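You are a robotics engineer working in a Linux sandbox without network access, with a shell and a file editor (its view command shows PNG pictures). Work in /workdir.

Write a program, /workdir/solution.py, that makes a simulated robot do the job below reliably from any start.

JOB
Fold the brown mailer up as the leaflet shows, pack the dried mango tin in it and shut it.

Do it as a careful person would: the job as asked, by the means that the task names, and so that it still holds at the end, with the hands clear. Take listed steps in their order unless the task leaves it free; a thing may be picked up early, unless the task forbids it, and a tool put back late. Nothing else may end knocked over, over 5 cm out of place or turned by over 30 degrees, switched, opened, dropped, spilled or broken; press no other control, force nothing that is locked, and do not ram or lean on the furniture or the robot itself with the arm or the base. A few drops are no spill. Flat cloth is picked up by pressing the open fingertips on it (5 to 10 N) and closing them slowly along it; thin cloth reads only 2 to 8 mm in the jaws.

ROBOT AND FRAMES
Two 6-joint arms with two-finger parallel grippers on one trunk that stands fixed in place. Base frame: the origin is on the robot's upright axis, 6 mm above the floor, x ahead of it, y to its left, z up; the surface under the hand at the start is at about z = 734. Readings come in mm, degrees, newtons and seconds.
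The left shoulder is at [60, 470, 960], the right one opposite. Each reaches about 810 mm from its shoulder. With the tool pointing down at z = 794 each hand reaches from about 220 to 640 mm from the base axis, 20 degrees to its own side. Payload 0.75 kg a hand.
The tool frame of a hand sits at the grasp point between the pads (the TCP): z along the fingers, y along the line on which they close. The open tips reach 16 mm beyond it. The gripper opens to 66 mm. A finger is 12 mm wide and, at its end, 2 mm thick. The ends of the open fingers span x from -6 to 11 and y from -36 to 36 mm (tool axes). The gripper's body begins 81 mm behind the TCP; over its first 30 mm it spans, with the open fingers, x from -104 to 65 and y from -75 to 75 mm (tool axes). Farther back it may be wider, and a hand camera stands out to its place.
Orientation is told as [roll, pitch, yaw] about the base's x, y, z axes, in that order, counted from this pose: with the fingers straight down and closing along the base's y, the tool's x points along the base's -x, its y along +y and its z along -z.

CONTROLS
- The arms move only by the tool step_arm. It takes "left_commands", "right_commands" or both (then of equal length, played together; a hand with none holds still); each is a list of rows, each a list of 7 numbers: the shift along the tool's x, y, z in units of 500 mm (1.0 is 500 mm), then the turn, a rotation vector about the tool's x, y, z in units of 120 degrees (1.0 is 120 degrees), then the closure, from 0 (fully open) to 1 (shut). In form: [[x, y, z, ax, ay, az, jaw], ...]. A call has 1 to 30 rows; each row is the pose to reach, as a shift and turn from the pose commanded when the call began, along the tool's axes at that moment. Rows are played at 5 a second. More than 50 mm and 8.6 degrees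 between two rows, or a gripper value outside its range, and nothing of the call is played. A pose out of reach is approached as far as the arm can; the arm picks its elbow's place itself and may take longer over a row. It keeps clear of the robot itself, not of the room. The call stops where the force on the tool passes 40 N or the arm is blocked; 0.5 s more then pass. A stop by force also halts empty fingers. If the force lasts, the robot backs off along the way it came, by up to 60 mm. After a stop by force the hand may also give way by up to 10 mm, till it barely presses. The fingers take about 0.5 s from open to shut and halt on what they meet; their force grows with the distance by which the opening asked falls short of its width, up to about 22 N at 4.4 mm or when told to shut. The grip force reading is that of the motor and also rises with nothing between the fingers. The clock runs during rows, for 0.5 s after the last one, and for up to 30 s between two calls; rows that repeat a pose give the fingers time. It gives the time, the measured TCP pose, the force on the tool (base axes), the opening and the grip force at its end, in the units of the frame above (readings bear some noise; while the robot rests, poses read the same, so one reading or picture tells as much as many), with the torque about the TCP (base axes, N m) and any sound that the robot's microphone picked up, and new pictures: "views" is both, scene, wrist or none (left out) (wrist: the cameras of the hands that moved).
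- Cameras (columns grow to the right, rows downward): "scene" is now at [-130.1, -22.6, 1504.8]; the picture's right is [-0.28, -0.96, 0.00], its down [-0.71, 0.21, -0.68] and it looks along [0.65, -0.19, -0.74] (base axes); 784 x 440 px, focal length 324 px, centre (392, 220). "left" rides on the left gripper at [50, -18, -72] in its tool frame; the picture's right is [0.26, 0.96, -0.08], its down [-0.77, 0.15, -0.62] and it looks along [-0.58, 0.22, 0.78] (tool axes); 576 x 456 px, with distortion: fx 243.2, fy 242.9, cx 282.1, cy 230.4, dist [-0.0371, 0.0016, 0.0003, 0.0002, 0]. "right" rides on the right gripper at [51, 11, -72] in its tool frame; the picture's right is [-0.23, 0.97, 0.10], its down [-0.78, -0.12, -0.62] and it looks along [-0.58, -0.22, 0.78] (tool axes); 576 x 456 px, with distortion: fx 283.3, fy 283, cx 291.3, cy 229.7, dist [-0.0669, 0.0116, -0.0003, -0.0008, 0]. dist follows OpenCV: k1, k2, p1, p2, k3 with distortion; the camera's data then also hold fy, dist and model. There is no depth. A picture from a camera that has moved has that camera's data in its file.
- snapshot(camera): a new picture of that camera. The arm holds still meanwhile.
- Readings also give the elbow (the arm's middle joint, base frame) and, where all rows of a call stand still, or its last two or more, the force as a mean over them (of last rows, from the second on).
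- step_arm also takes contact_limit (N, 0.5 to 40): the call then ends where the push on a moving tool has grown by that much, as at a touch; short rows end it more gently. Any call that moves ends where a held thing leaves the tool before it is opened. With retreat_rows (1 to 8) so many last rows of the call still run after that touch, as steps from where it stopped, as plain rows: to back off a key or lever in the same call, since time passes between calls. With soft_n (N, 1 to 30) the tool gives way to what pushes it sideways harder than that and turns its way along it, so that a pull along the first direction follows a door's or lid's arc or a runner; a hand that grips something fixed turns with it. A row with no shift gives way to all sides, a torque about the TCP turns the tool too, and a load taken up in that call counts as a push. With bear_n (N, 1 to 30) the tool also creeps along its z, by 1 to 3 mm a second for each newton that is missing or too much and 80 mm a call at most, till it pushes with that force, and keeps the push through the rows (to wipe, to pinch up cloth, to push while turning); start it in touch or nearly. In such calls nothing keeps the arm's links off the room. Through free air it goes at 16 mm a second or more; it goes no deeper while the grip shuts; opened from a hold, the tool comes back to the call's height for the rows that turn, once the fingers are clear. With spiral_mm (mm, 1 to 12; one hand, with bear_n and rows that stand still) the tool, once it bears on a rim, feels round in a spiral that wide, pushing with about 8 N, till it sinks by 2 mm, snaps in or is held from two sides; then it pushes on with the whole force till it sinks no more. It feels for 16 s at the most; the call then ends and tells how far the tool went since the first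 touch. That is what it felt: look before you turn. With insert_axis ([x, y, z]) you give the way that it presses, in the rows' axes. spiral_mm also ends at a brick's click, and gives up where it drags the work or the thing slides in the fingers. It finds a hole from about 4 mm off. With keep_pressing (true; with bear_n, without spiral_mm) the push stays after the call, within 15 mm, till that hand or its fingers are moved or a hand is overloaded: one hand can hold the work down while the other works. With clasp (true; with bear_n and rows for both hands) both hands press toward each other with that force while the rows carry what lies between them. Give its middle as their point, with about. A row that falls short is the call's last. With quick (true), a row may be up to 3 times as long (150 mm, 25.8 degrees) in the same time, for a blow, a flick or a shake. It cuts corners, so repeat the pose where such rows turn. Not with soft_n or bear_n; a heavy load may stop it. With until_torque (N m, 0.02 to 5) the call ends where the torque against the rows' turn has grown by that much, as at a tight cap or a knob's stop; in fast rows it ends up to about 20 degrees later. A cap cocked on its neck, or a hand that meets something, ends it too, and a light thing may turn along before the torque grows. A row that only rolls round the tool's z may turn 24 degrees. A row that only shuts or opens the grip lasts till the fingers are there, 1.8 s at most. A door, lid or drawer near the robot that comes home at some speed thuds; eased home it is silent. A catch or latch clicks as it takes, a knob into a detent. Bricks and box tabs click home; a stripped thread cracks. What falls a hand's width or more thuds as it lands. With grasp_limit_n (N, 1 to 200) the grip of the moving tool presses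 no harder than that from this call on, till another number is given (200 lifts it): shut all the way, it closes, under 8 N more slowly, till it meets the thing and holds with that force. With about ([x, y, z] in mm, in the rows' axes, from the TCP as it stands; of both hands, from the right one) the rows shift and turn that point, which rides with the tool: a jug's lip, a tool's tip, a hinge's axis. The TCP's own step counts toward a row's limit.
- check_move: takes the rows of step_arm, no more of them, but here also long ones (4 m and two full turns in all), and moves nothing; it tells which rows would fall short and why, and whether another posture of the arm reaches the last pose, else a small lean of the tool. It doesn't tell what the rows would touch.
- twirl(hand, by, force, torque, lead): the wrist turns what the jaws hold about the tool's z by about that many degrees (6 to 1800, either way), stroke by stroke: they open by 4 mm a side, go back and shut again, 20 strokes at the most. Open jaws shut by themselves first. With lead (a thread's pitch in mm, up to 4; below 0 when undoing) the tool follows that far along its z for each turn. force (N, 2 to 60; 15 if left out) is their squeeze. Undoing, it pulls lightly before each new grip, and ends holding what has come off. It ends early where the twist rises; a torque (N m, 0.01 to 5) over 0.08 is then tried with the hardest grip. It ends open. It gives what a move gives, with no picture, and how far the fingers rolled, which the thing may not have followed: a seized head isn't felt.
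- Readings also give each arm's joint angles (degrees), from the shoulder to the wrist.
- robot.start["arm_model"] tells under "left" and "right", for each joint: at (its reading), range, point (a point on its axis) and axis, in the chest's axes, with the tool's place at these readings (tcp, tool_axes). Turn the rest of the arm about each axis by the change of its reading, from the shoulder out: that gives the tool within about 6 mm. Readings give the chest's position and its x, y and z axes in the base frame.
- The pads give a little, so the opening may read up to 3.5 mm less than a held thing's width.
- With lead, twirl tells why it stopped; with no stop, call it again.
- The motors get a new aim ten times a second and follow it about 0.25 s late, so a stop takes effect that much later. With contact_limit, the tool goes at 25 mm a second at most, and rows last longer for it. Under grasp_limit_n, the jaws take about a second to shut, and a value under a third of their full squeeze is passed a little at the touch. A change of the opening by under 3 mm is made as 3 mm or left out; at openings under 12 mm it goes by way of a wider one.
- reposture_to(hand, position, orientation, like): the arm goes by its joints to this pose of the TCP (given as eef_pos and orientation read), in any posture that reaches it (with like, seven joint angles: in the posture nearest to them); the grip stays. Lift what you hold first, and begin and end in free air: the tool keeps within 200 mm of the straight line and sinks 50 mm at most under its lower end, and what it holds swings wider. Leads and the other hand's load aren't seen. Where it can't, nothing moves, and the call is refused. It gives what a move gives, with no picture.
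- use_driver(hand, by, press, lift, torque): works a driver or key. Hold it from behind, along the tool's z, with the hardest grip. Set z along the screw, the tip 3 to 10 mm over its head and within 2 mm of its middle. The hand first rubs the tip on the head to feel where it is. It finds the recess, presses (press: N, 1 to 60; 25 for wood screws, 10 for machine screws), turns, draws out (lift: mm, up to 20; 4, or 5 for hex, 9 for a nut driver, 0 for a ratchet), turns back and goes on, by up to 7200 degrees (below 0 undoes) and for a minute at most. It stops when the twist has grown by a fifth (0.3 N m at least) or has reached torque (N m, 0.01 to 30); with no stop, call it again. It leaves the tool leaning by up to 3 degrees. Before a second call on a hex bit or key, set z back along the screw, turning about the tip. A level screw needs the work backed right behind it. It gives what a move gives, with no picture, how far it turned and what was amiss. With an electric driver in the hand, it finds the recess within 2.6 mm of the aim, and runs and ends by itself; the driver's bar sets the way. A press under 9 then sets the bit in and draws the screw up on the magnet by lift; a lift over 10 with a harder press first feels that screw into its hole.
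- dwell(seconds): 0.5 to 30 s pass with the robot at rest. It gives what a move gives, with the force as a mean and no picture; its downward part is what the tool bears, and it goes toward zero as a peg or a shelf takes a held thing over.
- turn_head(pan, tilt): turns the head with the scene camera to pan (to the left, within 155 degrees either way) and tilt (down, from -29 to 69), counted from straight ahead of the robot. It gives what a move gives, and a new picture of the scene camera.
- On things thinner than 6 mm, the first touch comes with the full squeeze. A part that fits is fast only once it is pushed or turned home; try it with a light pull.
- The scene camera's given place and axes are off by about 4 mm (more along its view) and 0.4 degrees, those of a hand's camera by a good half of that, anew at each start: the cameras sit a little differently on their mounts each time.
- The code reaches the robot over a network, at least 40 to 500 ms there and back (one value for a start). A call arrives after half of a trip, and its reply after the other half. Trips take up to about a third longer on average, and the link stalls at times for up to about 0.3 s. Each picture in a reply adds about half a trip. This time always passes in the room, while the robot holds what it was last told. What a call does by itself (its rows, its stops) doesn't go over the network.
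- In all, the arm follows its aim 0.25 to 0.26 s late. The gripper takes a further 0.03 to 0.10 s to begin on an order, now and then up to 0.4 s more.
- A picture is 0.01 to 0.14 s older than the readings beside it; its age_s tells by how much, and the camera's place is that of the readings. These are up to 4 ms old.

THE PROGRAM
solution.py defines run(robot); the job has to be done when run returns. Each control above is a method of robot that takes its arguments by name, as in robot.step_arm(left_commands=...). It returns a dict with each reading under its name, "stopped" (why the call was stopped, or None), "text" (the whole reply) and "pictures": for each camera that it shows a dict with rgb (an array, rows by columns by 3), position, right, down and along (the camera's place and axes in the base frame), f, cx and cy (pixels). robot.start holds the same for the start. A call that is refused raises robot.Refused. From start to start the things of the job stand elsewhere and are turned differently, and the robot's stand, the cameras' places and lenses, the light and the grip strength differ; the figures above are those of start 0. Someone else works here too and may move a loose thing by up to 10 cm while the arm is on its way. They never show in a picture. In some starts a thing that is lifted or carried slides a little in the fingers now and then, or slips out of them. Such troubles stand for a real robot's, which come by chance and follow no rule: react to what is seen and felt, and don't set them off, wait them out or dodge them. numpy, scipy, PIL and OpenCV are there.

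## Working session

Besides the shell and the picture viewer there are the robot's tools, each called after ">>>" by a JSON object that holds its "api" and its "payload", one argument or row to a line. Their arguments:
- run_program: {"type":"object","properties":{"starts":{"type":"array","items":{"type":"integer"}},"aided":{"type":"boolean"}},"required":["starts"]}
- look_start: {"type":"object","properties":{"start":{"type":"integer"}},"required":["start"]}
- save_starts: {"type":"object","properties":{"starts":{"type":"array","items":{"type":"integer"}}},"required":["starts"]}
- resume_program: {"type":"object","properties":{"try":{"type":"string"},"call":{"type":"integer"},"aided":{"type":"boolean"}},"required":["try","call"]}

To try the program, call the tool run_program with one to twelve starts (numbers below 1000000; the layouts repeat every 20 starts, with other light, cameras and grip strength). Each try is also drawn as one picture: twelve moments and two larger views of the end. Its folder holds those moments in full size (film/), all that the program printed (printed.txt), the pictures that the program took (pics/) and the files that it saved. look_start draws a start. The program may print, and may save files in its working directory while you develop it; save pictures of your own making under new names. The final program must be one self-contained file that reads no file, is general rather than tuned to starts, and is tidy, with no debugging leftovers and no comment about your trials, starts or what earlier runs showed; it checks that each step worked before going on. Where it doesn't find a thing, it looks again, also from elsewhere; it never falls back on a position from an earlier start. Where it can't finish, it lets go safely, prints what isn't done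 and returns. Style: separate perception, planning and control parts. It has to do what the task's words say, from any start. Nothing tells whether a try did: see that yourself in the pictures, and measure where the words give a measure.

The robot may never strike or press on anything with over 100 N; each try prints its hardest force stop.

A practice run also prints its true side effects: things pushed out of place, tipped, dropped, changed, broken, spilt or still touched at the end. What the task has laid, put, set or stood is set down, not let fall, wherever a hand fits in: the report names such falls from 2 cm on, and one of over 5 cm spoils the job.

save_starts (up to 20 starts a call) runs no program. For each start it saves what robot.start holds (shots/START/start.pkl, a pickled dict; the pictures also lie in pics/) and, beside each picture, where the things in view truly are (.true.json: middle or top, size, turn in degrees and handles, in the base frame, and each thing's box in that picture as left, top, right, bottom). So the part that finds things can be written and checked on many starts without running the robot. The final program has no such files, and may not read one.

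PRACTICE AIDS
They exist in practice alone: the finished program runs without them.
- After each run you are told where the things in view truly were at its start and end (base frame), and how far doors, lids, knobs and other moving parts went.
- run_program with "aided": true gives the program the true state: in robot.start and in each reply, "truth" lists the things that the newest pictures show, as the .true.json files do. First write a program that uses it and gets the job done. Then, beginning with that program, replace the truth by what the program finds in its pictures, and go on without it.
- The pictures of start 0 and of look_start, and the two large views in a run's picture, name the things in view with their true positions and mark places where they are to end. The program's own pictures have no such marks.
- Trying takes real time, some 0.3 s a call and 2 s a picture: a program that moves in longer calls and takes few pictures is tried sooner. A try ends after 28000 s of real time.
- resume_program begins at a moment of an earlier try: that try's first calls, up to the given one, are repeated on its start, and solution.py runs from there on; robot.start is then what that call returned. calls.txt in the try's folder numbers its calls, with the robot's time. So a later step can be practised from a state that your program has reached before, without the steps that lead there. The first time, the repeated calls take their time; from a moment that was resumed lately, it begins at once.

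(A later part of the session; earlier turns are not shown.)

```bash
cd /workdir && cat src/50_plan.py
```

```text
# ======================================================================================
# Planning: the paths of the fingers, in the mailer's own frame
# ======================================================================================
HOLD, FEEL, CREASE_TORQUE = 20., 4., 1.3
HOVER, AJAR = 25., 7.
WALL_RADIUS, EARS_TOUCH = 38., 136.
EARS = [(ear, side) for side in (1, -1) for ear in ('front ear', 'back ear')]
LID_UP = {'back': 7, 'lid': 3}
WALLS_UP = {'front': 87, 'back': 77, 'lid': -12, 'tuck': 50, **dict(zip(EARS, (-12, -4) * 2))}


def attitude(hand, heading=0., lean=0., back=0., spin=0.):
    """Tool axes: leaning to the hand's own side and back toward the robot, then turned by heading."""
    s = SIDE[hand]
    return about(Z, heading) @ about(X, -s * lean) @ about(Y, -back) @ about(Z, -s * spin) * [-1, 1, -1]


def rest_pose(hand):
    return Pose(np.array([270, 370 * SIDE[hand], 975.]), attitude(hand, spin=70), OPEN)


def watch_pose(hand, focus):
    return Pose(np.array([max(focus[0] - 25, 290), focus[1] + 190 * SIDE[hand], focus[2] + 180]),
                attitude(hand, 0, 34, -3, 70), OPEN)


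def hand_at(mailer, direction):
    """The hand on the side to which this direction of the mailer points."""
    return 'left' if (mailer.axes @ direction)[1] > 0 else 'right'


def in_world(pose, mailer):
    return Pose(mailer.world(pose.p), mailer.axes @ pose.R, pose.gap, mailer.axes @ pose.push)


def in_mailer(pose, mailer):
    return Pose(mailer.local(pose.p), mailer.axes.T @ pose.R, pose.gap, mailer.axes.T @ pose.push)


def shifted(pose, shift):
    return Pose(pose.p + shift, pose.R, pose.gap)


def tin_grip(hand, place, height, lean):
    """Across the tin's width, leaning along its length."""
    R = attitude(hand, place[2] - 90, lean, spin=90)
    return Pose(np.r_[place[:2], height + 21] + 11 * R[:, 2], R, OPEN)


def tray_grip(hand, mailer, flip, lean):
    return in_mailer(tin_grip(hand, mailer.place + flip * Z, mailer.origin[2], lean), mailer)


class Hinge:
    """Polar coordinates round one crease, at some place along it."""

    def __init__(self, mailer, name, along):
        own, panel = mailer.unplaced(), PANELS[PANEL[name]]
        self.centre = own.locate(panel.parent, panel.pivot + along * abs(np.cross(panel.out, Z)))
        self.out, self.up = own.R[panel.parent] @ panel.out, own.R[panel.parent][:, 2]
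        self.torque = CREASE_TORQUE * np.ptp(panel.outline @ np.cross(panel.out, Z)[:2])

    def radial(self, angle):
        return cos(angle) * self.out + sin(angle) * self.up

    def at(self, radius, angle, behind=0.):
        return self.centre + radius * self.radial(angle) - behind * self.radial(angle + 90)


def spatula(hand, out, tip, gap=OPEN, push=np.zeros(3), lean=54, back=0):
    """A hand that leans toward out, with the tip of its lower finger at tip."""
    R = attitude(hand, atan2(out[1], out[0]) - 90 * SIDE[hand], lean, back)
    return Pose(tip - SIDE[hand] * R[:, 1] * gap / 2, R, gap, push)


def prise_paths(hand, lean, force):
    """Slide along the table against the end of the flat lid; lift it by friction; let go."""
    hinge, lever, arc = Hinge(FLAT, 'back', 0), 210, 160

    def pose(beyond, rise, inward=0., upward=0., lean=lean):
        angle = rise / lever / RAD
        return spatula(hand, Y, hinge.at(lever + beyond, angle), lean=lean,
                       push=upward * hinge.radial(angle + 90) - inward * hinge.radial(angle))

    lift = [pose(-5, 2 * share - 1, force, FEEL * (share - 1)) for share in np.linspace(.2, 1, 6) ** 2]
    lift += [pose(-5 - 2 * share, arc * share, force, hinge.torque / lever * min(4 * share, 1))
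             for share in np.linspace(np.sqrt(2.5 / arc), 1, 9) ** 2]
    return [pose(9, 0, 0, -FEEL), pose(-5, -1, force, -FEEL)], lift, [pose(14, arc * .9), pose(16, 22, lean=54)]


def bending_path(hand, mailer, reach, height):
    """Reach under the end of the lid at this height, and bend the lid up so that it stays off the table."""
    hinge = Hinge(mailer, 'back', 0)
    return ([spatula(hand, Y, hinge.at(reach + beyond, 0) + height * Z) for beyond in (60, 8)]
            + fold_path(hand, hinge, reach, 10, 40, gap=OPEN) + [spatula(hand, Y, hinge.at(reach + beyond, 7)) for beyond in (2, 75)])


def chain_path(hand, mailer):
    """Lift the end of the lid till the hand fits under it; then get down to its crease, where a push bends the back wall."""
    hinge = Hinge(mailer, 'back', 14)
    return ([spatula(hand, Y, hinge.at(radius, 0) + 5.5 * Z, AJAR) for radius in (195, 153)]
            + fold_path(hand, hinge, 148, 12, 76)
            + [spatula(hand, Y, hinge.at(radius, angle), AJAR) for radius, angle in ((108, 46), (72, 25))]
            + [fold_pose(hand, hinge, radius, angle) for radius, angle in ((63, 30), (60, 50), (54, 70), (WALL_RADIUS, 90))])


def wall_pinch(hand, mailer, lean=0):
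    """Astride the top of the front wall."""
    top = Hinge(mailer, 'front', -45 * SIDE[hand]).at(54, mailer['front'])
    return Pose(top - 20 * Z, attitude(hand, 90, lean, spin=90), 0)


def tilted(pose, side):
    """Lift the mailer a little, one of its sides more than the other."""
    return Pose(pose.p + 15 * Z, about(Y, -3 * side) @ pose.R, pose.gap)


def ear_path(hand, mailer, ear):
    """Come down behind an ear, sweep it far enough round to spring back square, and leave upward."""
    hinge = Hinge(mailer, ear, 76 if ear[0] == 'back ear' else -76)
    out, path = ear[1] * X, []
    for angle in np.linspace(mailer[ear] - 22, 162, 12):
        back = np.interp(angle, (30, 120), (0, 15) if ear[0] == 'back ear' else (18, 0))
        tip = np.r_[hinge.at(40, angle, 2 + 4 * abs(cos(angle)))[:2], np.interp(angle, (0, 80, 160), (11, 16, 13))]
        path.append(spatula(hand, out, tip, AJAR, hinge.radial(angle + 90) * hinge.torque / 40, 48, back))
    return [shifted(path[0], 30 * (Z + out))] + path + [shifted(path[-3], 50 * Z + 10 * out)]


def clamp_path(hand, mailer, side):
    """Pinch one back ear, bare or inside its wall, and push it down to draw the back wall upright; ease off; let go."""
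    ear, first, path = PANEL['back ear', side], mailer['back'], []
    R = FLAT.bent({'back': 90, ('back ear', side): 90}).R[ear].T @ attitude(hand, 90 - 90 * side - 90 * SIDE[hand], 0, 32)
    for wall, rise, gap, down in ((0, 50, 36, 0), (0, 0, 36, 0), (0, 0, 0, 0), (88, 0, 0, 4), (88, 0, 0, 14),
                                  (85, -3, 0, 0), (85, -3, 36, 0), (85, 55, 36, 0)):
        own = mailer.unplaced().bent({'back': max(wall, first)})
        path.append(Pose(own.locate(ear, [120 * side, 77, CARD / 2]) + rise * Z, own.R[ear] @ R, gap, -down * Z))
    return path


def loosen_path(hand, side):
    """Reach under a side that is held off the table, and bend it so that it stays off."""
    hinge, out = Hinge(FLAT, ('outer', side), -30), side * X
    path = [spatula(hand, out, hinge.at(radius, 0) + 5 * Z) for radius in (132, 96)]
    return path + fold_path(hand, hinge, 94, 14, 55, gap=OPEN) + [spatula(hand, out, hinge.at(135, 32))]


def standing_path(hand, mailer, side):
    """Stand a side up: by its far part while it is straight, by its outer wall once it is bent."""
    hinge, out = Hinge(FLAT, ('outer', side), -20), side * X
    if mailer['top', side] + mailer['inner', side] > 35:
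        path = fold_path(hand, hinge, 37, mailer['outer', side], 80, gap=OPEN)
        return [shifted(path[0], 40 * out)] + path
    return [spatula(hand, out, hinge.at(radius, 0) + 5 * Z, AJAR) for radius in (135, 100)] + [
        fold_pose(hand, hinge, radius, angle) for radius, angle in ((90, 20), (82, 45), (78, 68), (70, 88))]


def rolling_paths(hand, side):
    """Astride a standing side: tip its upper part over; roll that down and squeeze; rock it, should its tabs
    catch on the floor; stroke them into the slots; let go."""
    def astride(*rows):
        return [spatula(hand, side * X, np.array([u * side, v, z]), gap, -push * side * X - down * Z, lean, back)
                for u, v, z, gap, lean, back, push, down in rows]

    return (astride((92, -20, 37, 55, 54, 0, 3, 0), (92, -20, 30, 51, 32, 6, 3, 2), (92, -20, 30, 51, 32, 6, 1, 2)),
            astride((92, -18, 27, 45, 18, 12, 1, 2), (92, -15, 21, 42, 8, 17, .5, 2), (92, -14, 13, 34, 3, 17, 0, 2),
                    (92, -14, 12, 20, 2, 17, 0, 1), (88, -14, 12, 0, 0, 17, 0, 1)),
            astride((88, -14, 13, 0, 9, 17, 0, 0), (88, -14, 12, 0, 0, 17, 0, 1)),
            astride((88, -14, 11, 0, 0, 17, 0, 10), (88, -12, 6, 0, 0, 17, 0, 16)),
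            astride((100, -12, 9, 24, 0, 17, 0, 0), (112, -12, 11, OPEN, 0, 17, 0, 0), (112, -20, 95, OPEN, 4, 17, 0, 0)))


def seat_path(hand, side):
    """Press on the inner edge of a rolled side wall's top with the back of a finger; its tip could wedge in the crease."""
    return [spatula(hand, side * X, np.array([72 * side, 0, z]), 0, -down * Z, 45, 10) for z, down in ((78, 0), (52, 8), (50, 27))]


def prop_path(hand, side):
    """Press on the floor, then straighten up till the side of the gripper props the lid."""
    return [Pose(np.array([4 * side, -10, CARD + 1]), attitude(hand, 90 - 90 * side - 90 * SIDE[hand], 20, back, 90), 0, -HOLD * Z)
            for back in (13, 0)]


def wing_path(hand, mailer, side):
    """Reach behind a wing and sweep it round, following the lid as it gives way; then come back out."""
    def pose(angle, radius, load):
        lid = min(mailer['lid'], np.interp(angle, (95, 160), (mailer['lid'], -30)))
        hinge = Hinge(mailer.bent({'lid': lid}), ('wing', side), 165)
        return spatula(hand, side * X, hinge.at(radius, angle, 2 + 5 * abs(cos(angle))), AJAR,
                       load * hinge.radial(angle + 90) * hinge.torque / radius, 56, np.interp(angle, (60, 140), (0, 12)))

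    first = mailer['wing', side] - 25
    path = [pose(angle, np.interp(angle, (90, 160), (31, 35)), k > 0) for k, angle in enumerate(np.linspace(first, 160, 13))]
    return [shifted(path[0], 35 * side * X)] + path, [pose(120, 34, 0), pose(80, 34, 0), pose(40, 60, 0)]


def packing_path(grip, side):
    """Take the tin low to the side of the tray, just over the wall, tilted clear of the lid, and down to the floor."""
    return [Pose(grip.p + [u * side, v, z], about(X, tilt) @ grip.R, 0, -down * Z) for u, v, z, tilt, down in (
        (185, -12, 16, 0, 0), (175, -12, 74, 9, 0), (0, -12, 74, 9, 0), (0, -8, 35, 5, 0), (0, 0, 12, 1, 0), (0, 2, CARD, 0, 6))]


def stray_grip(grip, pose):
    """A grip on the tin in the middle of the tray, carried over to where the tin lies."""
    (middle, home), (axes, _) = tin_frames([pose, 0 * pose])
    return Pose(middle + axes @ (grip.p + CARD * Z - home), axes @ grip.R, OPEN)


def lies_packed(pose):
    """Whether the tin lies flat in the tray, clear of where the wings and the tuck come down."""
    if pose is None or abs(pose[3]) > 8:
        return False
    u, v, _ = tin_corners(pose[:3], 0).T
    return abs(u).max() < 75 and v.min() > -46


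def lid_pose(hand, tip, gap, tilt, lean, push=np.zeros(3)):
    """Jaws across the lid's creases, with the tip of the front finger at tip."""
    R = about(X, tilt)
    return Pose(tip + R[:, 1] * gap / 2, R @ attitude(hand, 90, lean, spin=90), gap, push)


def shutting_path(hand, mailer):
    """Come down astride the lid's end so that one finger bends the tuck in; twist both down till the tuck is inside."""
    lids, tucks, gaps, downs, tilts, leans = np.array([
        (-40, mailer['tuck'], 55, 0, 6, 35), (-8, 80, 55, 2, 2, 30), (-3, 100, 50, 4, 2, 27), (4, 111, 35, 5, 8, 25),
        (16, 115, 34, 5, 20, 22), (30, 119, 33, 4, 28, 18), (45, 121, 34, 3, 30, 15), (58, 120, 36, 2, 33, 12),
        (70, 116, 38, 2, 38, 10)]).T
    path = [lid_pose(hand, Hinge(mailer.bent({'lid': lid}), 'tuck', -15 * SIDE[hand]).at(33, tuck, 2), gap,
                     np.interp(lid, lids, tilts), np.interp(lid, lids, leans), -down * Z)
            for lid, tuck, gap, down in zip(np.maximum(lids, mailer['lid']), tucks, gaps, downs)]
    return [shifted(path[0], 25 * Z)] + path


def pressing_path(hand):
    """Swing the front finger off the tuck while the other one presses the lid home."""
    return [lid_pose(hand, np.array([-15 * SIDE[hand], v, z]) - about(X, tilt)[:, 1] * gap, gap, tilt, 12, -down * Z)
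            for v, z, gap, tilt, down in ((-17, 77, 40, 22, 3), (-19, 71, 54, 6, 4), (-22, 57, 56, 0, 6), (-22, 55, 56, 0, 14))]


def braced(holder, path, share=.5):
    """The holding hand pushes back against a share of what the working hand pushes along the table."""
    return [holder._replace(push=holder.push - share * pose.push * [1, 1, 0]) for pose in path]


def fold_pose(hand, hinge, radius, angle, gap=AJAR):
    """Push a flap round its crease, against its spring."""
    return spatula(hand, hinge.out, hinge.at(radius, angle, 2), gap, hinge.radial(angle + 90) * hinge.torque / radius)


def fold_path(hand, hinge, radius, first, last, count=None, gap=AJAR):
    angles = np.linspace(first, last, count or int(abs(last - first) / 15) + 2)
    return [fold_pose(hand, hinge, radius, angle, gap) for angle in angles]


def overfold_path(hand, hinge):
    """Bend a wall far enough inward to spring back upright; toward the end its ears ride up on the side walls."""
    path = fold_path(hand, hinge, WALL_RADIUS, EARS_TOUCH, 150, 4)
    return [pose._replace(push=pose.push * load) for pose, load in zip(path, (1, 1.5, 1.8, 1.8))]
```

```bash
cd /workdir && cat src/55_choose.py src/47_eyes.py
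```

```text
# ======================================================================================
# Planning: choosing among poses and places.  A cost of 0 is roomy; one of 100 is tight.
# ======================================================================================
BLANK_MIDDLE, LID_MIDDLE = 55 * Y, 165 * Y
WORK_X, TIN_CLEAR_OF_DECK = 390., DECK_EDGE + 78
NO_POINTS = np.zeros((0, 3))
RAISED_FIRST = MOVED_BY[EDGE_PANEL, PANEL['front']] | MOVED_BY[EDGE_PANEL, PANEL['back']]


def lack(distance, margin):
    return np.maximum(margin - distance, 0) ** 2


def squared(mailer):
    """The mailer midway between the arms, at the nearest quarter turn."""
    yaw = mailer.yaw - wrap(mailer.yaw, 90)
    return mailer.placed(WORK_X, -65 * cos(yaw), yaw)


def remoteness(mailer, goal):
    miss = np.r_[(mailer.world(BLANK_MIDDLE) - goal.world(BLANK_MIDDLE))[:2], wrap(mailer.yaw - goal.yaw)]
    return norm(miss / [25, 15, 4]) ** 2


def thinned(points, spacing=10):
    return points[np.unique(np.round(points / spacing), axis=0, return_index=True)[1]]


def body(hand, pose):
    return hand_points(hand, round(pose.gap)) @ pose.R.T + pose.p


def strain(hand, p, R):
    """The cost of nearing the joints' limits, a straight wrist or a straight arm."""
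    q, spare = solve_joints(hand, p, R)
    room = np.minimum(q - JOINT_LOW, JOINT_HIGH - q)
    return lack(room * [1, 2, 1, .5, 1, 1], 15).sum(-1) + lack(abs(q[..., 4]), 18) + lack(spare, 15)


def crowding(hand, pose, points, margin, fingers=True):
    """The cost of a hand's nearing these points."""
    points = (points - pose.p) @ pose.R
    points = points[(abs(points - [-20, 0, -125]) < np.add([88, 76, 125], margin)).all(1)]
    boxes = hand_boxes(hand, round(pose.gap))[0 if fingers else 8:]
    nearest = box_distance(points, boxes).min(initial=margin)
    return lack(nearest, margin) + 20 * lack(nearest, 6)


def slid(mailer, shift, yaw):
    """The mailer shifted, and turned about the middle of its blank."""
    turned = mailer.placed(0, 0, mailer.yaw + yaw)
    return mailer.placed(*(mailer.world(BLANK_MIDDLE) + shift - turned.world(BLANK_MIDDLE))[:2], turned.yaw)


class Planner:
    def __init__(self, belief):
        self.belief = belief

    def tin_points(self, place=None):
        place = self.belief.tin if place is None else place
        if place is None:
            return NO_POINTS
        return on_table(place, self.belief.x[2], grid(np.linspace(-.5, .5, 7), [-.5, 0, .5], [0, .5, 1]) * TIN)

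    def room(self, hand, pose):
        """The cost of a hand's nearing the table, the robot's deck or the leaflet."""
        points, height, site = body(hand, pose), self.belief.x[2], self.belief.site
        cost = lack(points[32:, 2].min() - height, 12) + lack(box_distance(points, DECK).min(), 20)
        return cost + (lack(site.from_leaflet(points, height).min(), 25) if site else 0)

    def effort(self, hand, poses):
        return max(strain(hand, pose.p, pose.R) + self.room(hand, pose) for pose in poses)

    def footing(self, mailer):
        """The cost of the mailer's nearing the leaflet or the table's edge."""
        site, rim = self.belief.site, mailer.locate(EDGE_PANEL[::4], EDGE_POINT[::4])
        inland = site.inland(rim)
        return (lack(site.from_leaflet(rim, mailer.origin[2]).min(), 20) + lack(inland, 20).mean() / 20
                + lack(inland[EDGE_PANEL[::4] == 0].min(), 20) / 10)

    def route(self, hand, start, goal, obstacles):
        """Poses between which the arm can swing by its joints from start to goal."""
        lifts = np.multiply([(0, 0, 0), (0, 0, 45), (0, 70, 20), (0, 20, 100), (-45, 0, 85), (0, 100, 160)], [1, SIDE[hand], 1])
        stops = [shifted(pose, lift) for pose in (start, goal) for lift in lifts]

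        @lru_cache(maxsize=None)
        def leg(first, second):
            a, b, total = stops[first], stops[second], 0
            (qa, _), (qb, _) = solve_joints(hand, a.p, a.R), solve_joints(hand, b.p, b.R)
            for share in np.linspace(0, 1, int(norm(b.p - a.p) / 15 + norm(qb - qa) / 15) + 2)[1:-1]:
                chain = Chain(hand, qa + (qb - qa) * share)
                pose = Pose(chain.tip, chain.R, a.gap + (b.gap - a.gap) * share)
                total += (self.room(hand, pose) + crowding(hand, pose, obstacles, 20) + 1
                          + lack(body(hand, pose)[:, 2].min() - self.belief.x[2], 12))
            return total + strain(hand, b.p, b.R) / 10 * (first != second)

        last = len(lifts)
        way = min(([0, i, last + k, last] for i, k in product(range(last), repeat=2)),
                  key=lambda way: sum(map(leg, way, way[1:])) + 3 * len(set(way)))
        return [stops[k] for k in dict.fromkeys(way)][1:]

    def detour(self, hand, start, goal):
        """A low path for the tin, in the mailer's frame, that keeps off the tray, the leaflet and the deck."""
        mailer, middle = self.belief.mailer, blend(start, goal, .5)
        card = thinned(mailer.surface(), 15)
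        card = card[card[:, 2] > mailer.origin[2] + 12]

        def cost(way):
            poses = [blend(a, b, share) for a, b in zip(way, way[1:]) for share in (.2, .5, .8)] + way[1:2]
            tips = np.array([pose.p for pose in poses])
            gaps = (self.belief.site.from_leaflet(tips, mailer.origin[2]), tips[:, 0] - DECK_EDGE,
                    norm(tips[:, None, :2] - card[:, :2], axis=-1).min(1, initial=80))
            return sum(self.effort(hand, [pose]) for pose in poses) + lack(np.array(gaps), 80).sum() + norm(way[1].p - middle.p) / 5

        shifts = grid(*[np.arange(-120, 121, 30)] * 2, [0])
        return [in_mailer(pose, mailer) for pose in min(([start, shifted(middle, shift), goal] for shift in shifts), key=cost)]

    def holder(self, hand, spots, states, other_poses):
        """How to press on one of these spots, clear of the other hand and of the card as it moves."""
        mailer = states[0]
        other = thinned(np.vstack([body(OTHER[hand], in_world(pose, mailer)) for pose in other_poses]))
        card = thinned(np.vstack([state.surface() for state in states] + [self.tin_points()]))
        card = card[card[:, 2] > mailer.origin[2] + 10]

        def cost(pose):
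            pose = in_world(pose, mailer)
            return (self.effort(hand, [pose, shifted(pose, HOVER * Z)]) + crowding(hand, pose, other, 30) / 4
                    + crowding(hand, pose, card, 16) / 2)

        options = [Pose(np.r_[spot, CARD + 1], attitude(hand, -mailer.yaw, lean, back), 0, -HOLD * Z)
                   for spot, lean, back in product(spots, (40, 30, 20, 10, 0), (0, 15))]
        return min(options, key=cost)

    def turning_place(self, goal):
        """The blank's state at the place nearest to goal where it has room to turn to the goal's yaw."""
        yaws = wrap(self.belief.mailer.yaw - goal.yaw) * np.linspace(0, 1, 9)

        def cost(shift):
            return norm(shift) / 3 + max(map(self.footing, [goal] + [slid(goal, shift, yaw) for yaw in yaws]))

        return slid(goal, min(grid(np.arange(-75, 151, 25), np.arange(-150, 151, 25), [0]), key=cost), 0)

    def drag(self, goal):
        """The next stroke that slides the flat blank toward goal: a spot for each hand, and the blank's states."""
        mailer, goal = self.belief.mailer, self.turning_place(goal)
        shift, yaw = goal.world(BLANK_MIDDLE) - mailer.world(BLANK_MIDDLE), wrap(goal.yaw - mailer.yaw)
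        spots = np.vstack([grid([-60, 0, 60], [-84, -30, 30, 83, 135, 195], [CARD + 1]),
                           grid([-112, 112], [-81, -30, 30, 81], [CARD + 1]), grid([-98, 98], [165], [CARD + 1])])
        apart, options = norm(spots[:, None] - spots, axis=-1), []
        soles = np.array([norm(PANELS[k].outline - spot[:2], axis=1).mean() for k, spot in zip(panel_at(spots), spots)])
        slip = ((soles[:, None] + soles) / (apart + 1)) ** 2
        for share, angle in product((1, .5, 0), {np.clip(yaw, -most, most) for most in (65, 45, 25, 0)}):
            states = [slid(mailer, shift * share * t, angle * t) for t in np.linspace(0, 1, 13)]
            lagging = [slid(mailer, shift * share * t, angle * t / 2) for t in (.25, .5, .75, 1)]
            cost = max(map(self.footing, states + lagging)) - share * norm(shift) - 2.5 * abs(angle)
            single = {hand: np.array([self.effort(hand, [drag_pose(hand, state, spot) for state in states[::6]])
                                      + sum(lack(self.belief.site.inland(state.world(spot)), 35) for state in states[::4])
                                      for spot in spots]) for hand in HANDS}
            y = np.array([state.world(spots)[:, 1] for state in states])
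            pairs = (single['left'][:, None] + single['right'] + lack((y[:, :, None] - y[:, None]).min(0), 80)
                     + lack(apart, 170) / 50 + slip * (abs(angle) + 10) * 2)
            left, right = np.unravel_index(pairs.argmin(), pairs.shape)
            options.append((cost + pairs.min(), {'left': spots[left], 'right': spots[right]}, states))
            for hand in HANDS if angle == 0 else ():
                alone = single[hand] + norm(spots - BLANK_MIDDLE, axis=1) / 20
                options.append((cost + alone.min() + 30, {hand: spots[alone.argmin()]}, states))
        return min((option for option in options if norm(option[2][-1].state - mailer.state) > 1),
                   key=lambda option: option[0])[1:]

    def cramp(self, mailer, trials, tin, enough=np.inf):
        """The cost of taking the trial poses where the mailer lies, summed till it is enough."""
        rim = mailer.locate(EDGE_PANEL, EDGE_POINT)
        cost = (remoteness(mailer, squared(mailer)) + self.footing(mailer) + lack(rim[RAISED_FIRST, 0].min() - DECK_EDGE, 25)
                + lack(norm(rim[::4, None] - tin, axis=-1).min(initial=25), 25))
        if mailer['back'] < 40:
            cost += lack(self.belief.site.inland(mailer.world(LID_MIDDLE)), 30) + lack(abs(self.overhang(mailer)), 38)
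        for hand, pose in trials:
            if cost < enough:
                pose = in_world(pose, mailer)
                cost += (self.effort(hand, [shifted(pose, dx * X) for dx in (-8, 8)]) + crowding(hand, pose, tin, 25)) / 3
        return cost

    def overhang(self, mailer):
        """How far the end of the flat lid lies beyond the table's edge."""
        return -self.belief.site.inland(mailer.world(272 * Y))

    def station(self, mailer, trials, tin=NO_POINTS, least=np.inf):
        """The cost and the state of the mailer's best place for these trials; no state if none costs under least."""
        home, best = squared(mailer), None
        for yaw in (0, -8, 8, -16, 16, -24, 24):
            poses = trials(slid(home, 0, yaw))
            for shift in sorted(grid(np.arange(-90, 121, 15), np.arange(-120, 121, 20), [0]), key=norm):
                state = slid(home, shift, yaw)
                if remoteness(state, home) < least and (cost := self.cramp(state, poses, tin, least)) < least:
                    least, best = cost, state
        return least, best

    def crosswise_station(self):
        """Where the flat blank should lie: with its lid toward one arm and its front toward the other."""
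        mailer = self.belief.mailer
        options = [self.station(mailer.placed(0, 0, yaw), crosswise_trials) for yaw in (0, 180)]
        return min(options, key=lambda option: option[0] + abs(wrap(option[1].yaw - mailer.yaw)) / 3)[1]

    def lengthwise_stations(self):
        """Where the tray will lie, with its front toward the robot, for each of the later steps; with their trials."""
        tray = self.belief.mailer.bent(WALLS_UP).placed(0, 0, -90)
        steps = [partial(ear_trials, ear) for ear in EARS] + [partial(*pair) for pair in product((side_trials, wing_trials), (-1, 1))]
        return [(self.station(tray, trials)[1], trials) for trials in steps + [lid_trials]]

    def roomier_station(self, trials):
        """A place for the tray that is clearly better for these trials than where it lies, or None."""
        mailer, tin = self.belief.mailer, self.tin_points()
        state = self.station(mailer, trials, tin, self.cramp(mailer, trials(mailer), tin) - 30)[1]
        return state if state and remoteness(mailer, state) > .5 else None

    def tin_grips(self, places):
        """The ways of holding the tin at each of these places in turn, cheapest first: cost, hand, poses."""
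        options = []
        for hand, flip, lean in product(HANDS, (0, 180), (-20, 0, 10, 20, 30)):
            poses = [tin_grip(hand, place + flip * Z, self.belief.x[2], lean) for place in places]
            rolls = [solve_joints(hand, pose.p, pose.R)[0][5] for pose in poses]
            cost = self.effort(hand, poses + [shifted(pose, 70 * Z) for pose in poses])
            options.append((cost + abs(lean) / 5 + np.abs(rolls).max() / 30 + lack(-np.ptp(rolls), -150), hand, flip, lean))
        return min(options)

    def packing_grip(self, pose):
        """The hand and its grip, in the mailer's frame, for a tin that is to go from this pose to the middle of the tray."""
        mailer = self.belief.mailer
        card = thinned(mailer.surface())

        def cost(option):
            hand, grip = option
            poses = [in_world(step, mailer) for step in (grip, stray_grip(grip, pose))]
            return self.effort(hand, poses) + sum(crowding(hand, step, card, 15, False) + 20 * step.R[2, 2] for step in poses)

        return min(((hand, tray_grip(hand, mailer, flip, lean)) for hand, flip, lean in product(HANDS, (0, 180), range(-30, 31, 10))),
                   key=cost)

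    def parking(self, stations):
        """A place for the tin, out of the way of the work at these stations and handy for packing; None if it is there."""
        site, tin, height = self.belief.site, self.belief.tin, self.belief.x[2]
        states = [self.belief.mailer] + [state for state, _ in stations]
        box = states[-1].place
        busy = [slid(a, (b.world(BLANK_MIDDLE) - a.world(BLANK_MIDDLE)) * t, wrap(b.yaw - a.yaw) * r).surface()
                for a, b in zip(states[:2], states[1:]) for t, r in grid(np.linspace(0, 1, 4), np.linspace(0, 1, 7))]
        for state, trials in stations:
            busy += [state.surface()] + [body(hand, in_world(pose, state)) for hand, pose in trials(state)]
        busy = thinned(np.vstack(busy), 25)
        busy = busy[busy[:, 2] < height + 70]

        def hindrance(place):
            near = box_distance((busy - np.r_[place[:2], height]) @ about(Z, place[2]), TIN_BOX).min()
            return lack(near, 40) / 4 + lack(site.from_leaflet(tin_corners(place, height), height).min(), 30)

        def handling(place):
            return min(self.tin_grips([place, box + flip * Z])[0] for flip in (0, 180))

        if hindrance(tin) + handling(tin) < 60:
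            return None
        places = grid(np.arange(TIN_CLEAR_OF_DECK, 620, 25), np.arange(-500, 501, 25), tin[2] + np.arange(-90, 90, 22.5))
        places = places[(site.inland(places) > 40) & (norm((places - box)[:, :2], axis=1) > 220)]
        costs = np.array([hindrance(place) + lack(site.inland(tin_corners(place, height)).min(), 45) / 4
                          + norm((place - tin) / [25, 25, 15]) for place in places])
        return places[min(np.argsort(costs)[:40], key=lambda k: costs[k] + handling(places[k]) + self.tin_grips([tin, places[k]])[0])]


def drag_pose(hand, mailer, spot):
    return Pose(mailer.world(spot), attitude(hand, lean=35), 0, -12 * Z)


def crosswise_trials(mailer):
    """The farthest poses that creasing the tuck and raising the walls ask for."""
    front, back = hand_at(mailer, -Y), hand_at(mailer, Y)
    return [(back, spatula(back, Y, 280 * Y)), (back, overfold_path(back, Hinge(FLAT, 'back', 24))[-1]),
            (front, spatula(front, -Y, -125 * Y)), (front, overfold_path(front, Hinge(FLAT, 'front', 24))[-1]),
            (back, spatula(back, Y, 276 * Y, lean=18)), (front, Pose(LID_MIDDLE, attitude(front, -mailer.yaw, 40)))]


def ear_trials(ear, mailer):
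    hand = hand_at(mailer, ear[1] * X)
    return [(hand, pose) for pose in ear_path(hand, mailer, ear)[:-1:4]]


def side_trials(side, mailer):
    hand = hand_at(mailer, side * X)
    return [(hand, loosen_path(hand, side)[0]), (hand, rolling_paths(hand, side)[3][-1]), (hand, seat_path(hand, side)[0]),
            (OTHER[hand], clamp_path(OTHER[hand], mailer, -side)[3]), (OTHER[hand], wall_pinch(OTHER[hand], mailer, 10))]


def wing_trials(side, mailer):
    hand = hand_at(mailer, side * X)
    return [(hand, pose) for pose in wing_path(hand, mailer, side)[0][::13]] + [(OTHER[hand], prop_path(OTHER[hand], -side)[0])]


def lid_trials(mailer):
    hand = 'left' if mailer.origin[1] > 0 else 'right'
    return [(hand, pose) for pose in shutting_path(hand, mailer)[::3] + pressing_path(hand)[-1:]]


def drag_paths(spots, states):
    """Each hand presses on its spot, pulls along against the table's friction and keeps the blank taut."""
    paths, middle = {}, np.mean(list(spots.values()), 0)
    for hand, spot in spots.items():
        paths[hand] = [drag_pose(hand, b, spot)._replace(
            push=4 * unit(b.world(spot) - a.world(spot)) + b.axes @ unit(spot - middle) * 1.5 - 12 * Z)
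            for a, b in zip(states, states[1:])]
    return paths


class Eyes:
    """Keeps the belief up to date from the pictures of all three cameras."""

    def __init__(self, belief):
        self.belief = belief

    def views(self, reply):
        for hand in HANDS:
            self.belief.arrive(hand, read_joints(reply, hand))
        return [View(name, reply, self.belief) for name in ('scene',) + HANDS]

    def survey(self, reply):
        """Find the flat blank, the table, the leaflet and the tin with nothing known before."""
        belief, views = self.belief, self.views(reply)
        x, y, yaw = find_blank(views[0], TABLE_HEIGHT)
        creases = np.zeros(N_MAILER - 4)
        belief.reset(belief.part['mailer'], np.r_[x, y, TABLE_HEIGHT, yaw, creases], np.r_[12, 10, 14, 3, creases + .3])
        for chosen in (views[:1], views):
            fit = Fit(belief, chosen, {})
            fit.refine()
            if fit.quality < .45:
                raise Setback('the flat mailer is not to be seen')
            fit.commit(belief)
        belief.site = Site(views, belief.mailer)
        belief.tin = find_tin(views, belief.mailer, belief.site.free)

    def locate_tin(self, reply):
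        """Find the tin at the tray, or else on the table."""
        belief, mailer = self.belief, self.belief.mailer
        belief.tin = None
        views = self.views(reply)
        belief.tin_at_tray = find_tin_at_tray(views, mailer) if mailer['outer', 1] > 80 else None
        if belief.tin_at_tray is None:
            belief.tin = find_tin(views, mailer, belief.site.free)
            if belief.tin is None:
                raise Setback('the tin is not to be seen')

    def explain(self, views, outcome, share, reach):
        """Fit the mailer on the guess that this share of the outcome came about and it slid no farther than reach."""
        belief = self.belief.twin()
        belief.loosen(reach / 2, reach / 6)
        fit = Fit(belief, views, {name: share * angle + (1 - share) * belief.x[crease(name)] for name, angle in outcome.items()})
        if reach:
            step = np.sqrt(reach * .3)
            fit.slide(np.arange(-reach, reach + 1, step), np.arange(-reach, reach + 1, 1.5 * step) / 3, step * .6)
        fit.refine((.6, .35, .2, .1, 0, 0) if reach else (1, .6, .35, .2, .1, 0, 0))
        changes = [fit.scan(name) for name in outcome if name[0] != 'top' and fit.quality > .35]
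        return fit, not any(changes)

    def track(self, reply, outcome):
        """Find the mailer again and measure the creases that were to be bent to the angles in outcome."""
        views, fits = self.views(reply), []
        for reach in (0, 30, 120):
            for share in (1, 0, .5) if outcome else (1,):
                fit, steady = self.explain(views, outcome, share, reach)
                fits.append((fit.score(fit.arrange()) + 8 * (share == 1), fit))
                if steady and fit.quality > .78:
                    break
            fit = max(fits, key=lambda entry: entry[0])[1]
            if fit.quality > .65:
                break
        if fit.quality < .5:
            raise Setback('the mailer is not where it should be')
        fit.commit(self.belief)
        return fit
```

```bash
cd /workdir && cat src/45_find.py && sed -n 1,155p src/20_mailer.py
```

```text
# ======================================================================================
# Perception: finding things from scratch
# ======================================================================================
TABLE_HEIGHT = 740
CELL = 5
MAP_X, MAP_Y = np.arange(50, 1100, CELL), np.arange(-750, 800, CELL)
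TIN, LABEL = np.array([120, 56, 34.]), np.array([102, 45, 34.])
TIN_BOX = np.array([[[-.5, -.5, 0], [.5, .5, 1]]]) * TIN
LEAFLET = np.array([[(0, -210, -50), (195, 210, 130)], [(45, -210, 130), (150, 210, 270)]], float)
FINGER_EDGES = np.array([[(-13.6, 2.3, -25), (-4.85, 0, 0)], [(-4.85, 0, 0), (4.85, 0, 0)],
                         [(4.85, 2.5, 0), (9.9, 13.3, -25)]])


def grown(mask, radius):
    return cv2.dilate(np.uint8(mask), cv2.getStructuringElement(cv2.MORPH_ELLIPSE, (2 * radius + 1,) * 2)) > 0


def map_points(height):
    return grid(MAP_X, MAP_Y, [height]).reshape(len(MAP_X), len(MAP_Y), 3)


def read_map(table_map, points):
    cells = (points[..., 1::-1] - [MAP_Y[0], MAP_X[0]]) / CELL
    return sample(table_map, np.atleast_2d(cells)).reshape(points.shape[:-1])


def from_above(view, height):
    """The picture's log colours on the map of the table, and which cells it shows."""
    points = map_points(height)
    return sample(view.logs, view.project(points)), view.sees(points.reshape(-1, 3)).reshape(points.shape[:2])


def find_fingers(view, belief, reply):
    """Learn where the camera sits on its hand from the outline of the open fingers."""
    hand, shares = view.name, np.linspace(.15, .85, 8)[:, None]
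    edges = FINGER_EDGES + Y * reply[hand + '_width'] / 2
    edges = np.vstack([edges, edges * [1, -1, 1]])
    local = (edges[:, :1] + (edges[:, 1:] - edges[:, :1]) * shares).reshape(-1, 3)
    R = tool_axes(reply[hand + '_orientation'])
    points = reply[hand + '_eef_pos'] + (local + TIP) @ R.T
    view.correct(np.zeros(6))
    along = view.project(points + .01 * np.repeat(edges[:, 1] - edges[:, 0], 8, 0) @ R.T) - view.project(points)
    normals = unit(along)[:, ::-1] * [1, -1] * np.sign(local[:, 1:2])
    shift = np.zeros(3)
    for step, blur in ((2, 2.), (.5, 1.), (.15, 1.)):
        trials = shift + grid(*[np.arange(-4, 5) * step] * 3)
        rise = dot(sample(slopes(view.lightness, blur), view.project(points - (trials @ R.T)[:, None])), normals)
        scores = np.tanh(rise * 5 * blur).mean(1) - .002 * dot(trials, trials) / 2.5 ** 2
        shift = trials[scores.argmax()]
    if scores.max() > .3:
        H = np.zeros((3, len(belief.x)))
        H[:, belief.part[hand, 'mount']] = R.T @ view.matrix[:3, belief.part[hand, 'mount']]
        belief.absorb(H, np.eye(3) / .5 ** 2, (shift - H @ belief.x) / .5 ** 2)
    return scores.max() > .3


def redder_than_table(view, height, margin):
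    """A map that is 1 where the picture is clearly redder than the table, -1 on the table, 0 if unknown."""
    logs, seen = from_above(view, height)
    seen &= logs[..., 1] < max(view.logs[..., 1].max() - .05, np.median(logs[seen, 1]) + .1)
    redness = logs[..., 0] - logs[..., 1]
    ahead = seen & (norm(map_points(0) - [420, 0, 0], axis=-1) < 350)
    return np.clip((redness - np.percentile(redness[ahead], 25)) / margin - 1, -1, 1) * seen


def match_shape(scores, yaws, template):
    """The x, y and yaw at which a template, a function of points in its own frame, best fits a map."""
    window, best = grid(*[np.arange(-60, 61) * CELL] * 2, [0]).reshape(121, 121, 3), (-np.inf,)
    for yaw in yaws:
        fits = cv2.matchTemplate(np.float32(np.pad(scores, 60)), np.float32(template(window @ about(Z, yaw))),
                                 cv2.TM_CCORR)
        row, column = np.unravel_index(fits.argmax(), fits.shape)
        best = max(best, (fits.max(), MAP_X[row], MAP_Y[column], yaw))
    return np.array(best[1:], float)


def find_blank(view, height):
    def template(points):
        shape = panel_at(points) < 255
        inner, outer = shape & grown(~shape, 5), ~shape & grown(shape, 5)
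        return shape / shape.sum() + inner / inner.sum() - 2 * outer / outer.sum()

    return match_shape(redder_than_table(view, height, .08), range(-180, 180, 3), template)


def find_leaflet(view, height, table, blank, yaw):
    """The middle of the leaflet's lower edge, and the direction in which it leans back."""
    def template(points):
        back, aside = points[..., 0], abs(points[..., 1])
        sheet = (back > 0) & (aside < LEAFLET[0, 1, 1])
        return sheet * (.3 + (back < 50)) - (~sheet & (abs(back) < 50) & (aside < 270))

    scores = np.where(blank, -1, redder_than_table(view, height, .05)) * table
    return match_shape(scores, yaw + np.arange(-24, 25, 2), template)


def on_table(place, height, points):
    """Where points of a thing lie that stands at place: x, y, yaw."""
    return points @ np.swapaxes(about(Z, place[..., 2]), -1, -2) + (place * [1, 1, 0] + Z * height)[..., None, :]


def tin_corners(place, height):
    return on_table(place, height, grid([-.5, .5], [-.5, .5], [0, 1]) * TIN)


def tin_scores(view, places, height, orange, shown, blur):
    """How well a tin at each place fits (a fall in redness round it, orange on its sides), and how much of it shows."""
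    feet = np.vstack([grid(np.linspace(-48, 48, 7), [-28, 28], [0]), grid([-60, 60], np.linspace(-18, 18, 4), [0])])
    outward = np.trunc(feet / TIN * 2)
    feet, outward = on_table(places, height, feet), on_table(places * Z, 0, outward)
    facing = np.maximum(dot(unit(view.eye - feet), outward), 0)
    rim = feet + Z * TIN[2] * (facing == 0)[..., None]
    pixels = view.project(rim)
    seen = read_map(shown, feet) * view.inside(pixels)
    normals = unit(view.project(rim + np.cross(Z, outward)) - pixels)[..., ::-1] * [-1, 1]
    outline = view.edge_strength(pixels, normals, np.array(True), blur, contrast=2)
    sides = sum(sample(orange, view.project(feet + Z * z)) for z in (8, 24)) / 2
    label = sample(orange, view.project(on_table(places, height, grid([-40, 0, 40], [-12, 12], [TIN[2]]))))
    return (dot(outline, seen) / (seen.sum(1) + .5) + .3 * dot(sides, facing * seen) / (dot(facing, seen) + .5)
            - .6 * label.mean(1)), seen.mean(1)


def orange_spots(view, height, allowed):
    """How orange each pixel is, and the places over allowed cells of the map that are most so."""
    rgb, cells = view.rgb / view.white, map_points(height + TIN[2] / 2)
    orange = 1.5 * rgb[..., 0] - .5 * rgb[..., 1] - 1.7 * rgb[..., 2]
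    pixels, spots = view.project(cells), []
    strength = (sample(cv2.GaussianBlur(orange, (0, 0), 1), pixels) * view.inside(pixels) * allowed).ravel()
    cells = cells.reshape(-1, 3)
    top = max(strength.max(), .15)
    while len(spots) < 3 and strength.max() > max(.05, .3 * top):
        spots.append(cells[strength.argmax()] * [1, 1, 0])
        strength[norm((cells - spots[-1])[:, :2], axis=1) < 130] = 0
    return np.clip(orange / top, 0, 1), spots


def unhidden(view, mailer):
    """A map that is 1 where neither the robot nor the mailer would hide the top of the tin."""
    points = map_points(mailer.origin[2] + TIN[2])
    flat = points.reshape(-1, 3)
    seen = view.sees(flat)
    seen[seen] = mailer.cast(view.eye, unit(flat[seen] - view.eye))[0] > norm(flat[seen] - view.eye, axis=1)
    return np.float32(seen.reshape(points.shape[:2]))


def find_tin(views, mailer, allowed):
    """x, y and yaw of the tin, or None."""
    height, maps = mailer.origin[2], [unhidden(view, mailer) for view in views]
    oranges, spots = zip(*(orange_spots(view, height, allowed & (shown > 0)) for view, shown in zip(views, maps)))

    def best_near(place, step, count):
        trials = place + grid(*[np.arange(-count, count + 1) * step] * 3) * [1, 1, 1.3]
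        evidence, weight = 0, .3
        for view, orange, shown in zip(views, oranges, maps):
            pixel = norm(place * [1, 1, 0] + Z * height - view.eye) / view.data['f']
            score, share = tin_scores(view, trials, height, orange, shown, max(1., round(.6 * step / pixel)))
            share *= 3 / max(pixel, 1)
            evidence, weight = evidence + share * (score - .1), weight + share
        best = evidence.argmax()
        return evidence[best] / weight[best], tuple(trials[best])

    found = [best_near(np.array(best_near(spot, 9, 7)[1]), 2.5, 4) for spot in sum(spots, [])]
    score, place = best_near(np.array(max(found)[1]), .7, 4) if found else (0, None)
    return np.array(place) if score > .38 else None


def tin_frames(poses):
    """The middle and axes of a tin whose lower end rests on the mailer's floor; a pose is u, v, yaw and pitch."""
    u, v, yaw, pitch = np.transpose(poses)
    height = CARD + (TIN[0] * abs(sin(pitch)) + TIN[2] * cos(pitch)) / 2
    return np.stack([u, v, height], -1), about(Z, yaw) @ about(Y, pitch)


def label_scores(views, mailer, poses, step):
    """How well the tin's white label fits at each pose: the redness falls inward across all its sides."""
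    rim = np.array([grid(np.linspace(-.36, .36, 4), [.5], [.5]) @ about(Z, angle) for angle in (0, 90, 180, 270)])
    middles, axes = tin_frames(poses)
    points, onward = (mailer.world(middles[:, None] + np.einsum('nij,kj->nki', axes, part.reshape(-1, 3) * LABEL))
                      for part in (rim, rim + (rim[:, 1:2] - rim[:, :1]) / 10))
    total = 0
    for view in views:
        pixels, pixel = view.project(points), norm(mailer.origin - view.eye) / view.data['f']
        normals = unit(view.project(onward) - pixels)[..., ::-1] * [-1, 1]
        sides = view.edge_strength(pixels, normals, np.array(True), max(1., round(.4 * step / pixel)), contrast=2)
        total += np.sqrt(sides.reshape(-1, 2, 2, 4).mean(3).prod(1)).mean(1)
    return total / len(views)


def find_tin_at_tray(views, mailer):
    """The pose of the tin if it lies in the tray or leans on a side wall, else None."""
    poses = grid(np.arange(-160, 161, 8), np.arange(-32, 33, 8), np.arange(-24, 25, 12), np.arange(-70, 71, 10))
    poses = poses[(abs(poses[:, 0]) < 30) == (abs(poses[:, 3]) < 15)]
    poses = poses[np.argsort(-label_scores(views, mailer, poses, 8))[:30]]
    for step in (4, 2, 1):
        poses = (poses[:, None] + grid(*[[-step, 0, step]] * 4)).reshape(-1, 4)
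        poses = poses[np.argsort(-label_scores(views, mailer, poses, step))[:30]]
    return poses[0] if label_scores(views, mailer, poses[:1], 1) > .33 else None


def table_top(votes):
    """The turned rectangle of the map that holds the most votes, its far long side left open, and its yaw."""
    cells, best = map_points(0)[::2, ::2].reshape(-1, 3), (-np.inf,)
    for yaw in np.arange(-90, 90, 1.5):
        bins = np.int32((cells @ about(Z, yaw))[:, :2] / 10 + 150.5)
        table = np.bincount(bins @ [300, 1], votes[::2, ::2].ravel(), 300 * 300).reshape(300, 300)
        sums = np.cumsum(np.cumsum(table, 0), 1)
        sums = sums[50:] - sums[:-50]
        totals = sums - np.minimum.accumulate(sums, 1)
        front, left = np.unravel_index(totals.argmax(), totals.shape)
        best = max(best, (totals.max(), yaw, front + 1, sums[front, :left + 1].argmin() + 1, left + 1))
    _, yaw, front, right, left = best
    bins = map_points(0) @ about(Z, yaw) / 10 + 150.5
    return (bins[..., 0] >= front) & (bins[..., 1] >= right) & (bins[..., 1] < left), yaw


class Site:
    """Where the table top is, and where the leaflet stands on it."""

    def __init__(self, views, mailer):
        height = mailer.origin[2]
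        blank = panel_at(mailer.local(map_points(height))) < 255
        votes = sum(self.table_votes(view, height, blank) * (1 if view.name == 'scene' else .3) for view in views)
        near = norm(map_points(0) - [250, 0, 0], axis=-1) < 650
        table, yaw = table_top((np.where(blank, 0, votes) - .02) * near)
        self.leaflet = find_leaflet(next(view for view in views if view.name == 'scene'), height, table, blank, yaw)
        inner, outer = (cv2.distanceTransform(np.uint8(part), cv2.DIST_L2, 5) for part in (table, ~table))
        self.depth = np.clip(inner - outer, -200, 200) * CELL
        self.free = table & near & (self.from_leaflet(map_points(0), 0) > 20) & (MAP_X[:, None] < 700)

    @staticmethod
    def table_votes(view, height, blank):
        """1 where the map has the tint of the table round the blank, -1 where not, 0 in glare or hidden."""
        logs, seen = from_above(view, height)
        logs = cv2.GaussianBlur(logs, (0, 0), 1)
        tint, ring = logs[..., ::2] - logs[..., 1:2], seen & grown(blank, 16) & ~grown(blank, 3)
        if ring.sum() < 200:
            return 0
        ring &= tint[..., 0] < np.percentile(tint[ring, 0], 60)
        unlike = norm((tint - np.median(tint[ring], 0)) / [.09, .12], axis=-1)
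        light = logs[..., 1] - np.median(logs[ring, 1])
        votes = np.clip(3 - 3 * np.maximum(unlike, -light / .6), -1, 1)
        return np.where(light > .05, np.maximum(votes, 0), votes) * seen

    def inland(self, points):
        """How far points lie inside the table's edge."""
        return read_map(self.depth, points)

    def from_leaflet(self, points, height):
        return box_distance((points - np.r_[self.leaflet[:2], height]) @ about(Z, self.leaflet[2]), LEAFLET)


# ======================================================================================
# Model of the mailer.  Its frame: origin on the table under the middle of the floor,
# u along the front wall, v toward the lid.  Side -1 is at negative u, side +1 opposite.
# ======================================================================================
CARD = 3.0
Panel = namedtuple('Panel', 'parent pivot out outline')


def rectangle(u0, u1, v0, v1):
    return [(u0, v0), (u1, v0), (u1, v1), (u0, v1)]


def mirrored(outline, su=1, sv=1):
    return [(su * u, sv * v) for u, v in outline[::su * sv]]


def cut_pattern():
    """The panels of the flat blank, each with its crease and its outline, parents first."""
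    notch = [(0.1, -100), (5.5, -101.5), (9.5, -105.5), (11, -111.3), (87.4, -111.3), (87.4, -56.5)]
    tuck = [(75, 219), (74.6, 246), (72.6, 253.7), (68.7, 259.3), (63, 263.2), (54.5, 266.3)]
    ear = [(87.4, 59.6), (135.5, 59.6), (139.5, 64), (139.5, 93), (113, 106.5), (87.4, 108.5)]
    wing = [(79.5, 113), (89, 116), (99, 123.5), (107, 132.5), (114.5, 143.5), (123, 159), (123, 197),
            (79.5, 213)]
    inner = [(202, 18.7), (205, 21.2), (205, 39), (202, 41.4), (202, 51.3), (150.7, 54.2)]
    rows = [('floor', None, 0, Y, rectangle(-90.7, 90.7, -56.5, 56.5)),
            ('front', 'floor', 56.5, -Y, notch + mirrored(notch, -1)),
            ('back', 'floor', 56.5, Y, rectangle(-87.4, 87.4, 56.5, 109.5)),
            ('lid', 'back', 109.5, Y, rectangle(-79.5, 79.5, 109.5, 219)),
            ('tuck', 'lid', 219, Y, tuck + mirrored(tuck, -1))]
    for s in (-1, 1):
        rows += [(('front ear', s), 'front', 87.4, s * X, mirrored(ear, s, -1)),
                 (('back ear', s), 'back', 87.4, s * X, mirrored(ear, s)),
                 (('wing', s), 'lid', 79.5, s * X, mirrored(wing, s)),
                 (('outer', s), 'floor', 90.7, s * X, mirrored(rectangle(90.7, 143.8, -57.8, 57.8), s)),
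                 (('top', s), ('outer', s), 143.8, s * X, mirrored(rectangle(143.8, 150.7, -53.9, 53.9), s)),
                 (('inner', s), ('top', s), 150.7, s * X, mirrored(mirrored(inner, 1, -1) + inner, s))]
    index = {row[0]: k for k, row in enumerate(rows)}
    return index, [Panel(index.get(parent), out * reach + Z * CARD / 2, out, np.array(outline, float))
                   for _, parent, reach, out, outline in rows]


PANEL, PANELS = cut_pattern()
N_MAILER = 3 + len(PANELS)
SLOTS = [np.array(mirrored(rectangle(81.2, 85.8, 18.2, 42), su, sv)[::-1]) for su in (-1, 1) for sv in (-1, 1)]
SHEET_ORIGIN, SHEET_SCALE = np.array([-220, -130]), 4


def draw_sheet():
    sheet = np.full((420 * SHEET_SCALE, 440 * SHEET_SCALE), 255, np.uint8)
    for k, outline in [(k, panel.outline) for k, panel in enumerate(PANELS)] + [(255, slot) for slot in SLOTS]:
        cv2.fillPoly(sheet, [np.int32(np.round((outline - SHEET_ORIGIN) * SHEET_SCALE))], k)
    return sheet


SHEET = draw_sheet()


def panel_at(points):
    """Which panel lies at these places of the flat blank (255: none)."""
    cell = np.clip((points[..., :2] - SHEET_ORIGIN) * SHEET_SCALE + .5, 0, np.array(SHEET.shape[::-1]) - 1)
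    return SHEET[cell[..., 1].astype(int), cell[..., 0].astype(int)]


def sample_edges(spacing=5):
    """Points along all outlines: their panel, their place on the blank and their outward normal."""
    rows = []
    for k, outline in [(k, panel.outline) for k, panel in enumerate(PANELS)] + [(0, slot) for slot in SLOTS]:
        for a, b in zip(outline, np.roll(outline, -1, 0)):
            count, (du, dv) = int(norm(b - a) / spacing), unit(b - a)
            rows += [(k, *(a + (b - a) * (i + .5) / count), CARD / 2, dv, -du, 0) for i in range(count)]
    rows = np.array(rows)
    return rows[:, 0].astype(int), rows[:, 1:4], rows[:, 4:]


def sample_faces(spacing=12):
    points = grid(np.arange(-198, 199, spacing), np.arange(-106, 265, spacing), [CARD / 2])
    points = points[panel_at(points) < 255]
    return panel_at(points).astype(int), points


def lineage():
    """[i, k] tells whether the crease of panel k moves panel i."""
    moved = np.eye(len(PANELS), dtype=bool)
    for k, panel in enumerate(PANELS[1:], 1):
        moved[k] |= moved[panel.parent]
    return moved


EDGE_PANEL, EDGE_POINT, EDGE_NORMAL = sample_edges()
FACE_PANEL, FACE_POINT = sample_faces()
MOVED_BY = lineage()
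PIVOTS = np.array([panel.pivot for panel in PANELS])
AXES = np.cross([panel.out for panel in PANELS], Z)


def crease(name):
    """Where a crease's angle is kept in a mailer's state."""
    return 3 + PANEL[name]


class Mailer:
    """The mailer in one state: x, y, table height, yaw, then the angles of all creases."""

    def __init__(self, state):
        self.state = state = np.array(state[:N_MAILER], float)
        self.origin, self.yaw, self.place = state[:3], state[3], state[[0, 1, 3]]
        bends = turn(AXES * state[3:, None])
        self.R, self.t = np.empty_like(bends), np.empty_like(PIVOTS)
        self.R[0], self.t[0] = about(Z, self.yaw), self.origin
        for k, panel in enumerate(PANELS[1:], 1):
            self.R[k] = self.R[panel.parent] @ bends[k]
            self.t[k] = self.t[panel.parent] + (self.R[panel.parent] - self.R[k]) @ panel.pivot
        self.axes = self.R[0]

    def __getitem__(self, name):
        return self.state[crease(name)]

    def bent(self, angles):
        state = self.state.copy()
        for name, angle in angles.items():
            state[crease(name)] = angle
        return Mailer(state)

    def placed(self, x, y, yaw):
        return Mailer(np.r_[x, y, self.state[2], yaw, self.state[4:]])

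    def unplaced(self):
        return Mailer(np.r_[0, 0, 0, 0, self.state[4:]])

    def locate(self, panels, points):
        """Where places of the flat blank are now."""
        return apply(self.R[panels], points) + self.t[panels]

    def world(self, points):
        return np.asarray(points, float) @ self.axes.T + self.origin

    def local(self, points):
        return (points - self.origin) @ self.axes

    def surface(self):
        return np.vstack([self.locate(FACE_PANEL, FACE_POINT), self.locate(EDGE_PANEL, EDGE_POINT)[::2]])

    def cast(self, eye, rays):
        """The distance and the panel of the first card that each ray meets."""
        starts = np.einsum('kji,kj->ki', self.R, eye - self.t)[:, None]
        ways = rays @ self.R
        depth = (CARD / 2 - starts[..., 2]) / np.where(abs(ways[..., 2]) < 1e-6, 1e-6, ways[..., 2])
        hit = panel_at(starts + depth[..., None] * ways) == np.arange(len(PANELS))[:, None]
        depth = np.where(hit & (depth > 0), depth, np.inf)
        return depth.min(0), depth.argmin(0)


FLAT = Mailer(np.zeros(N_MAILER))
```

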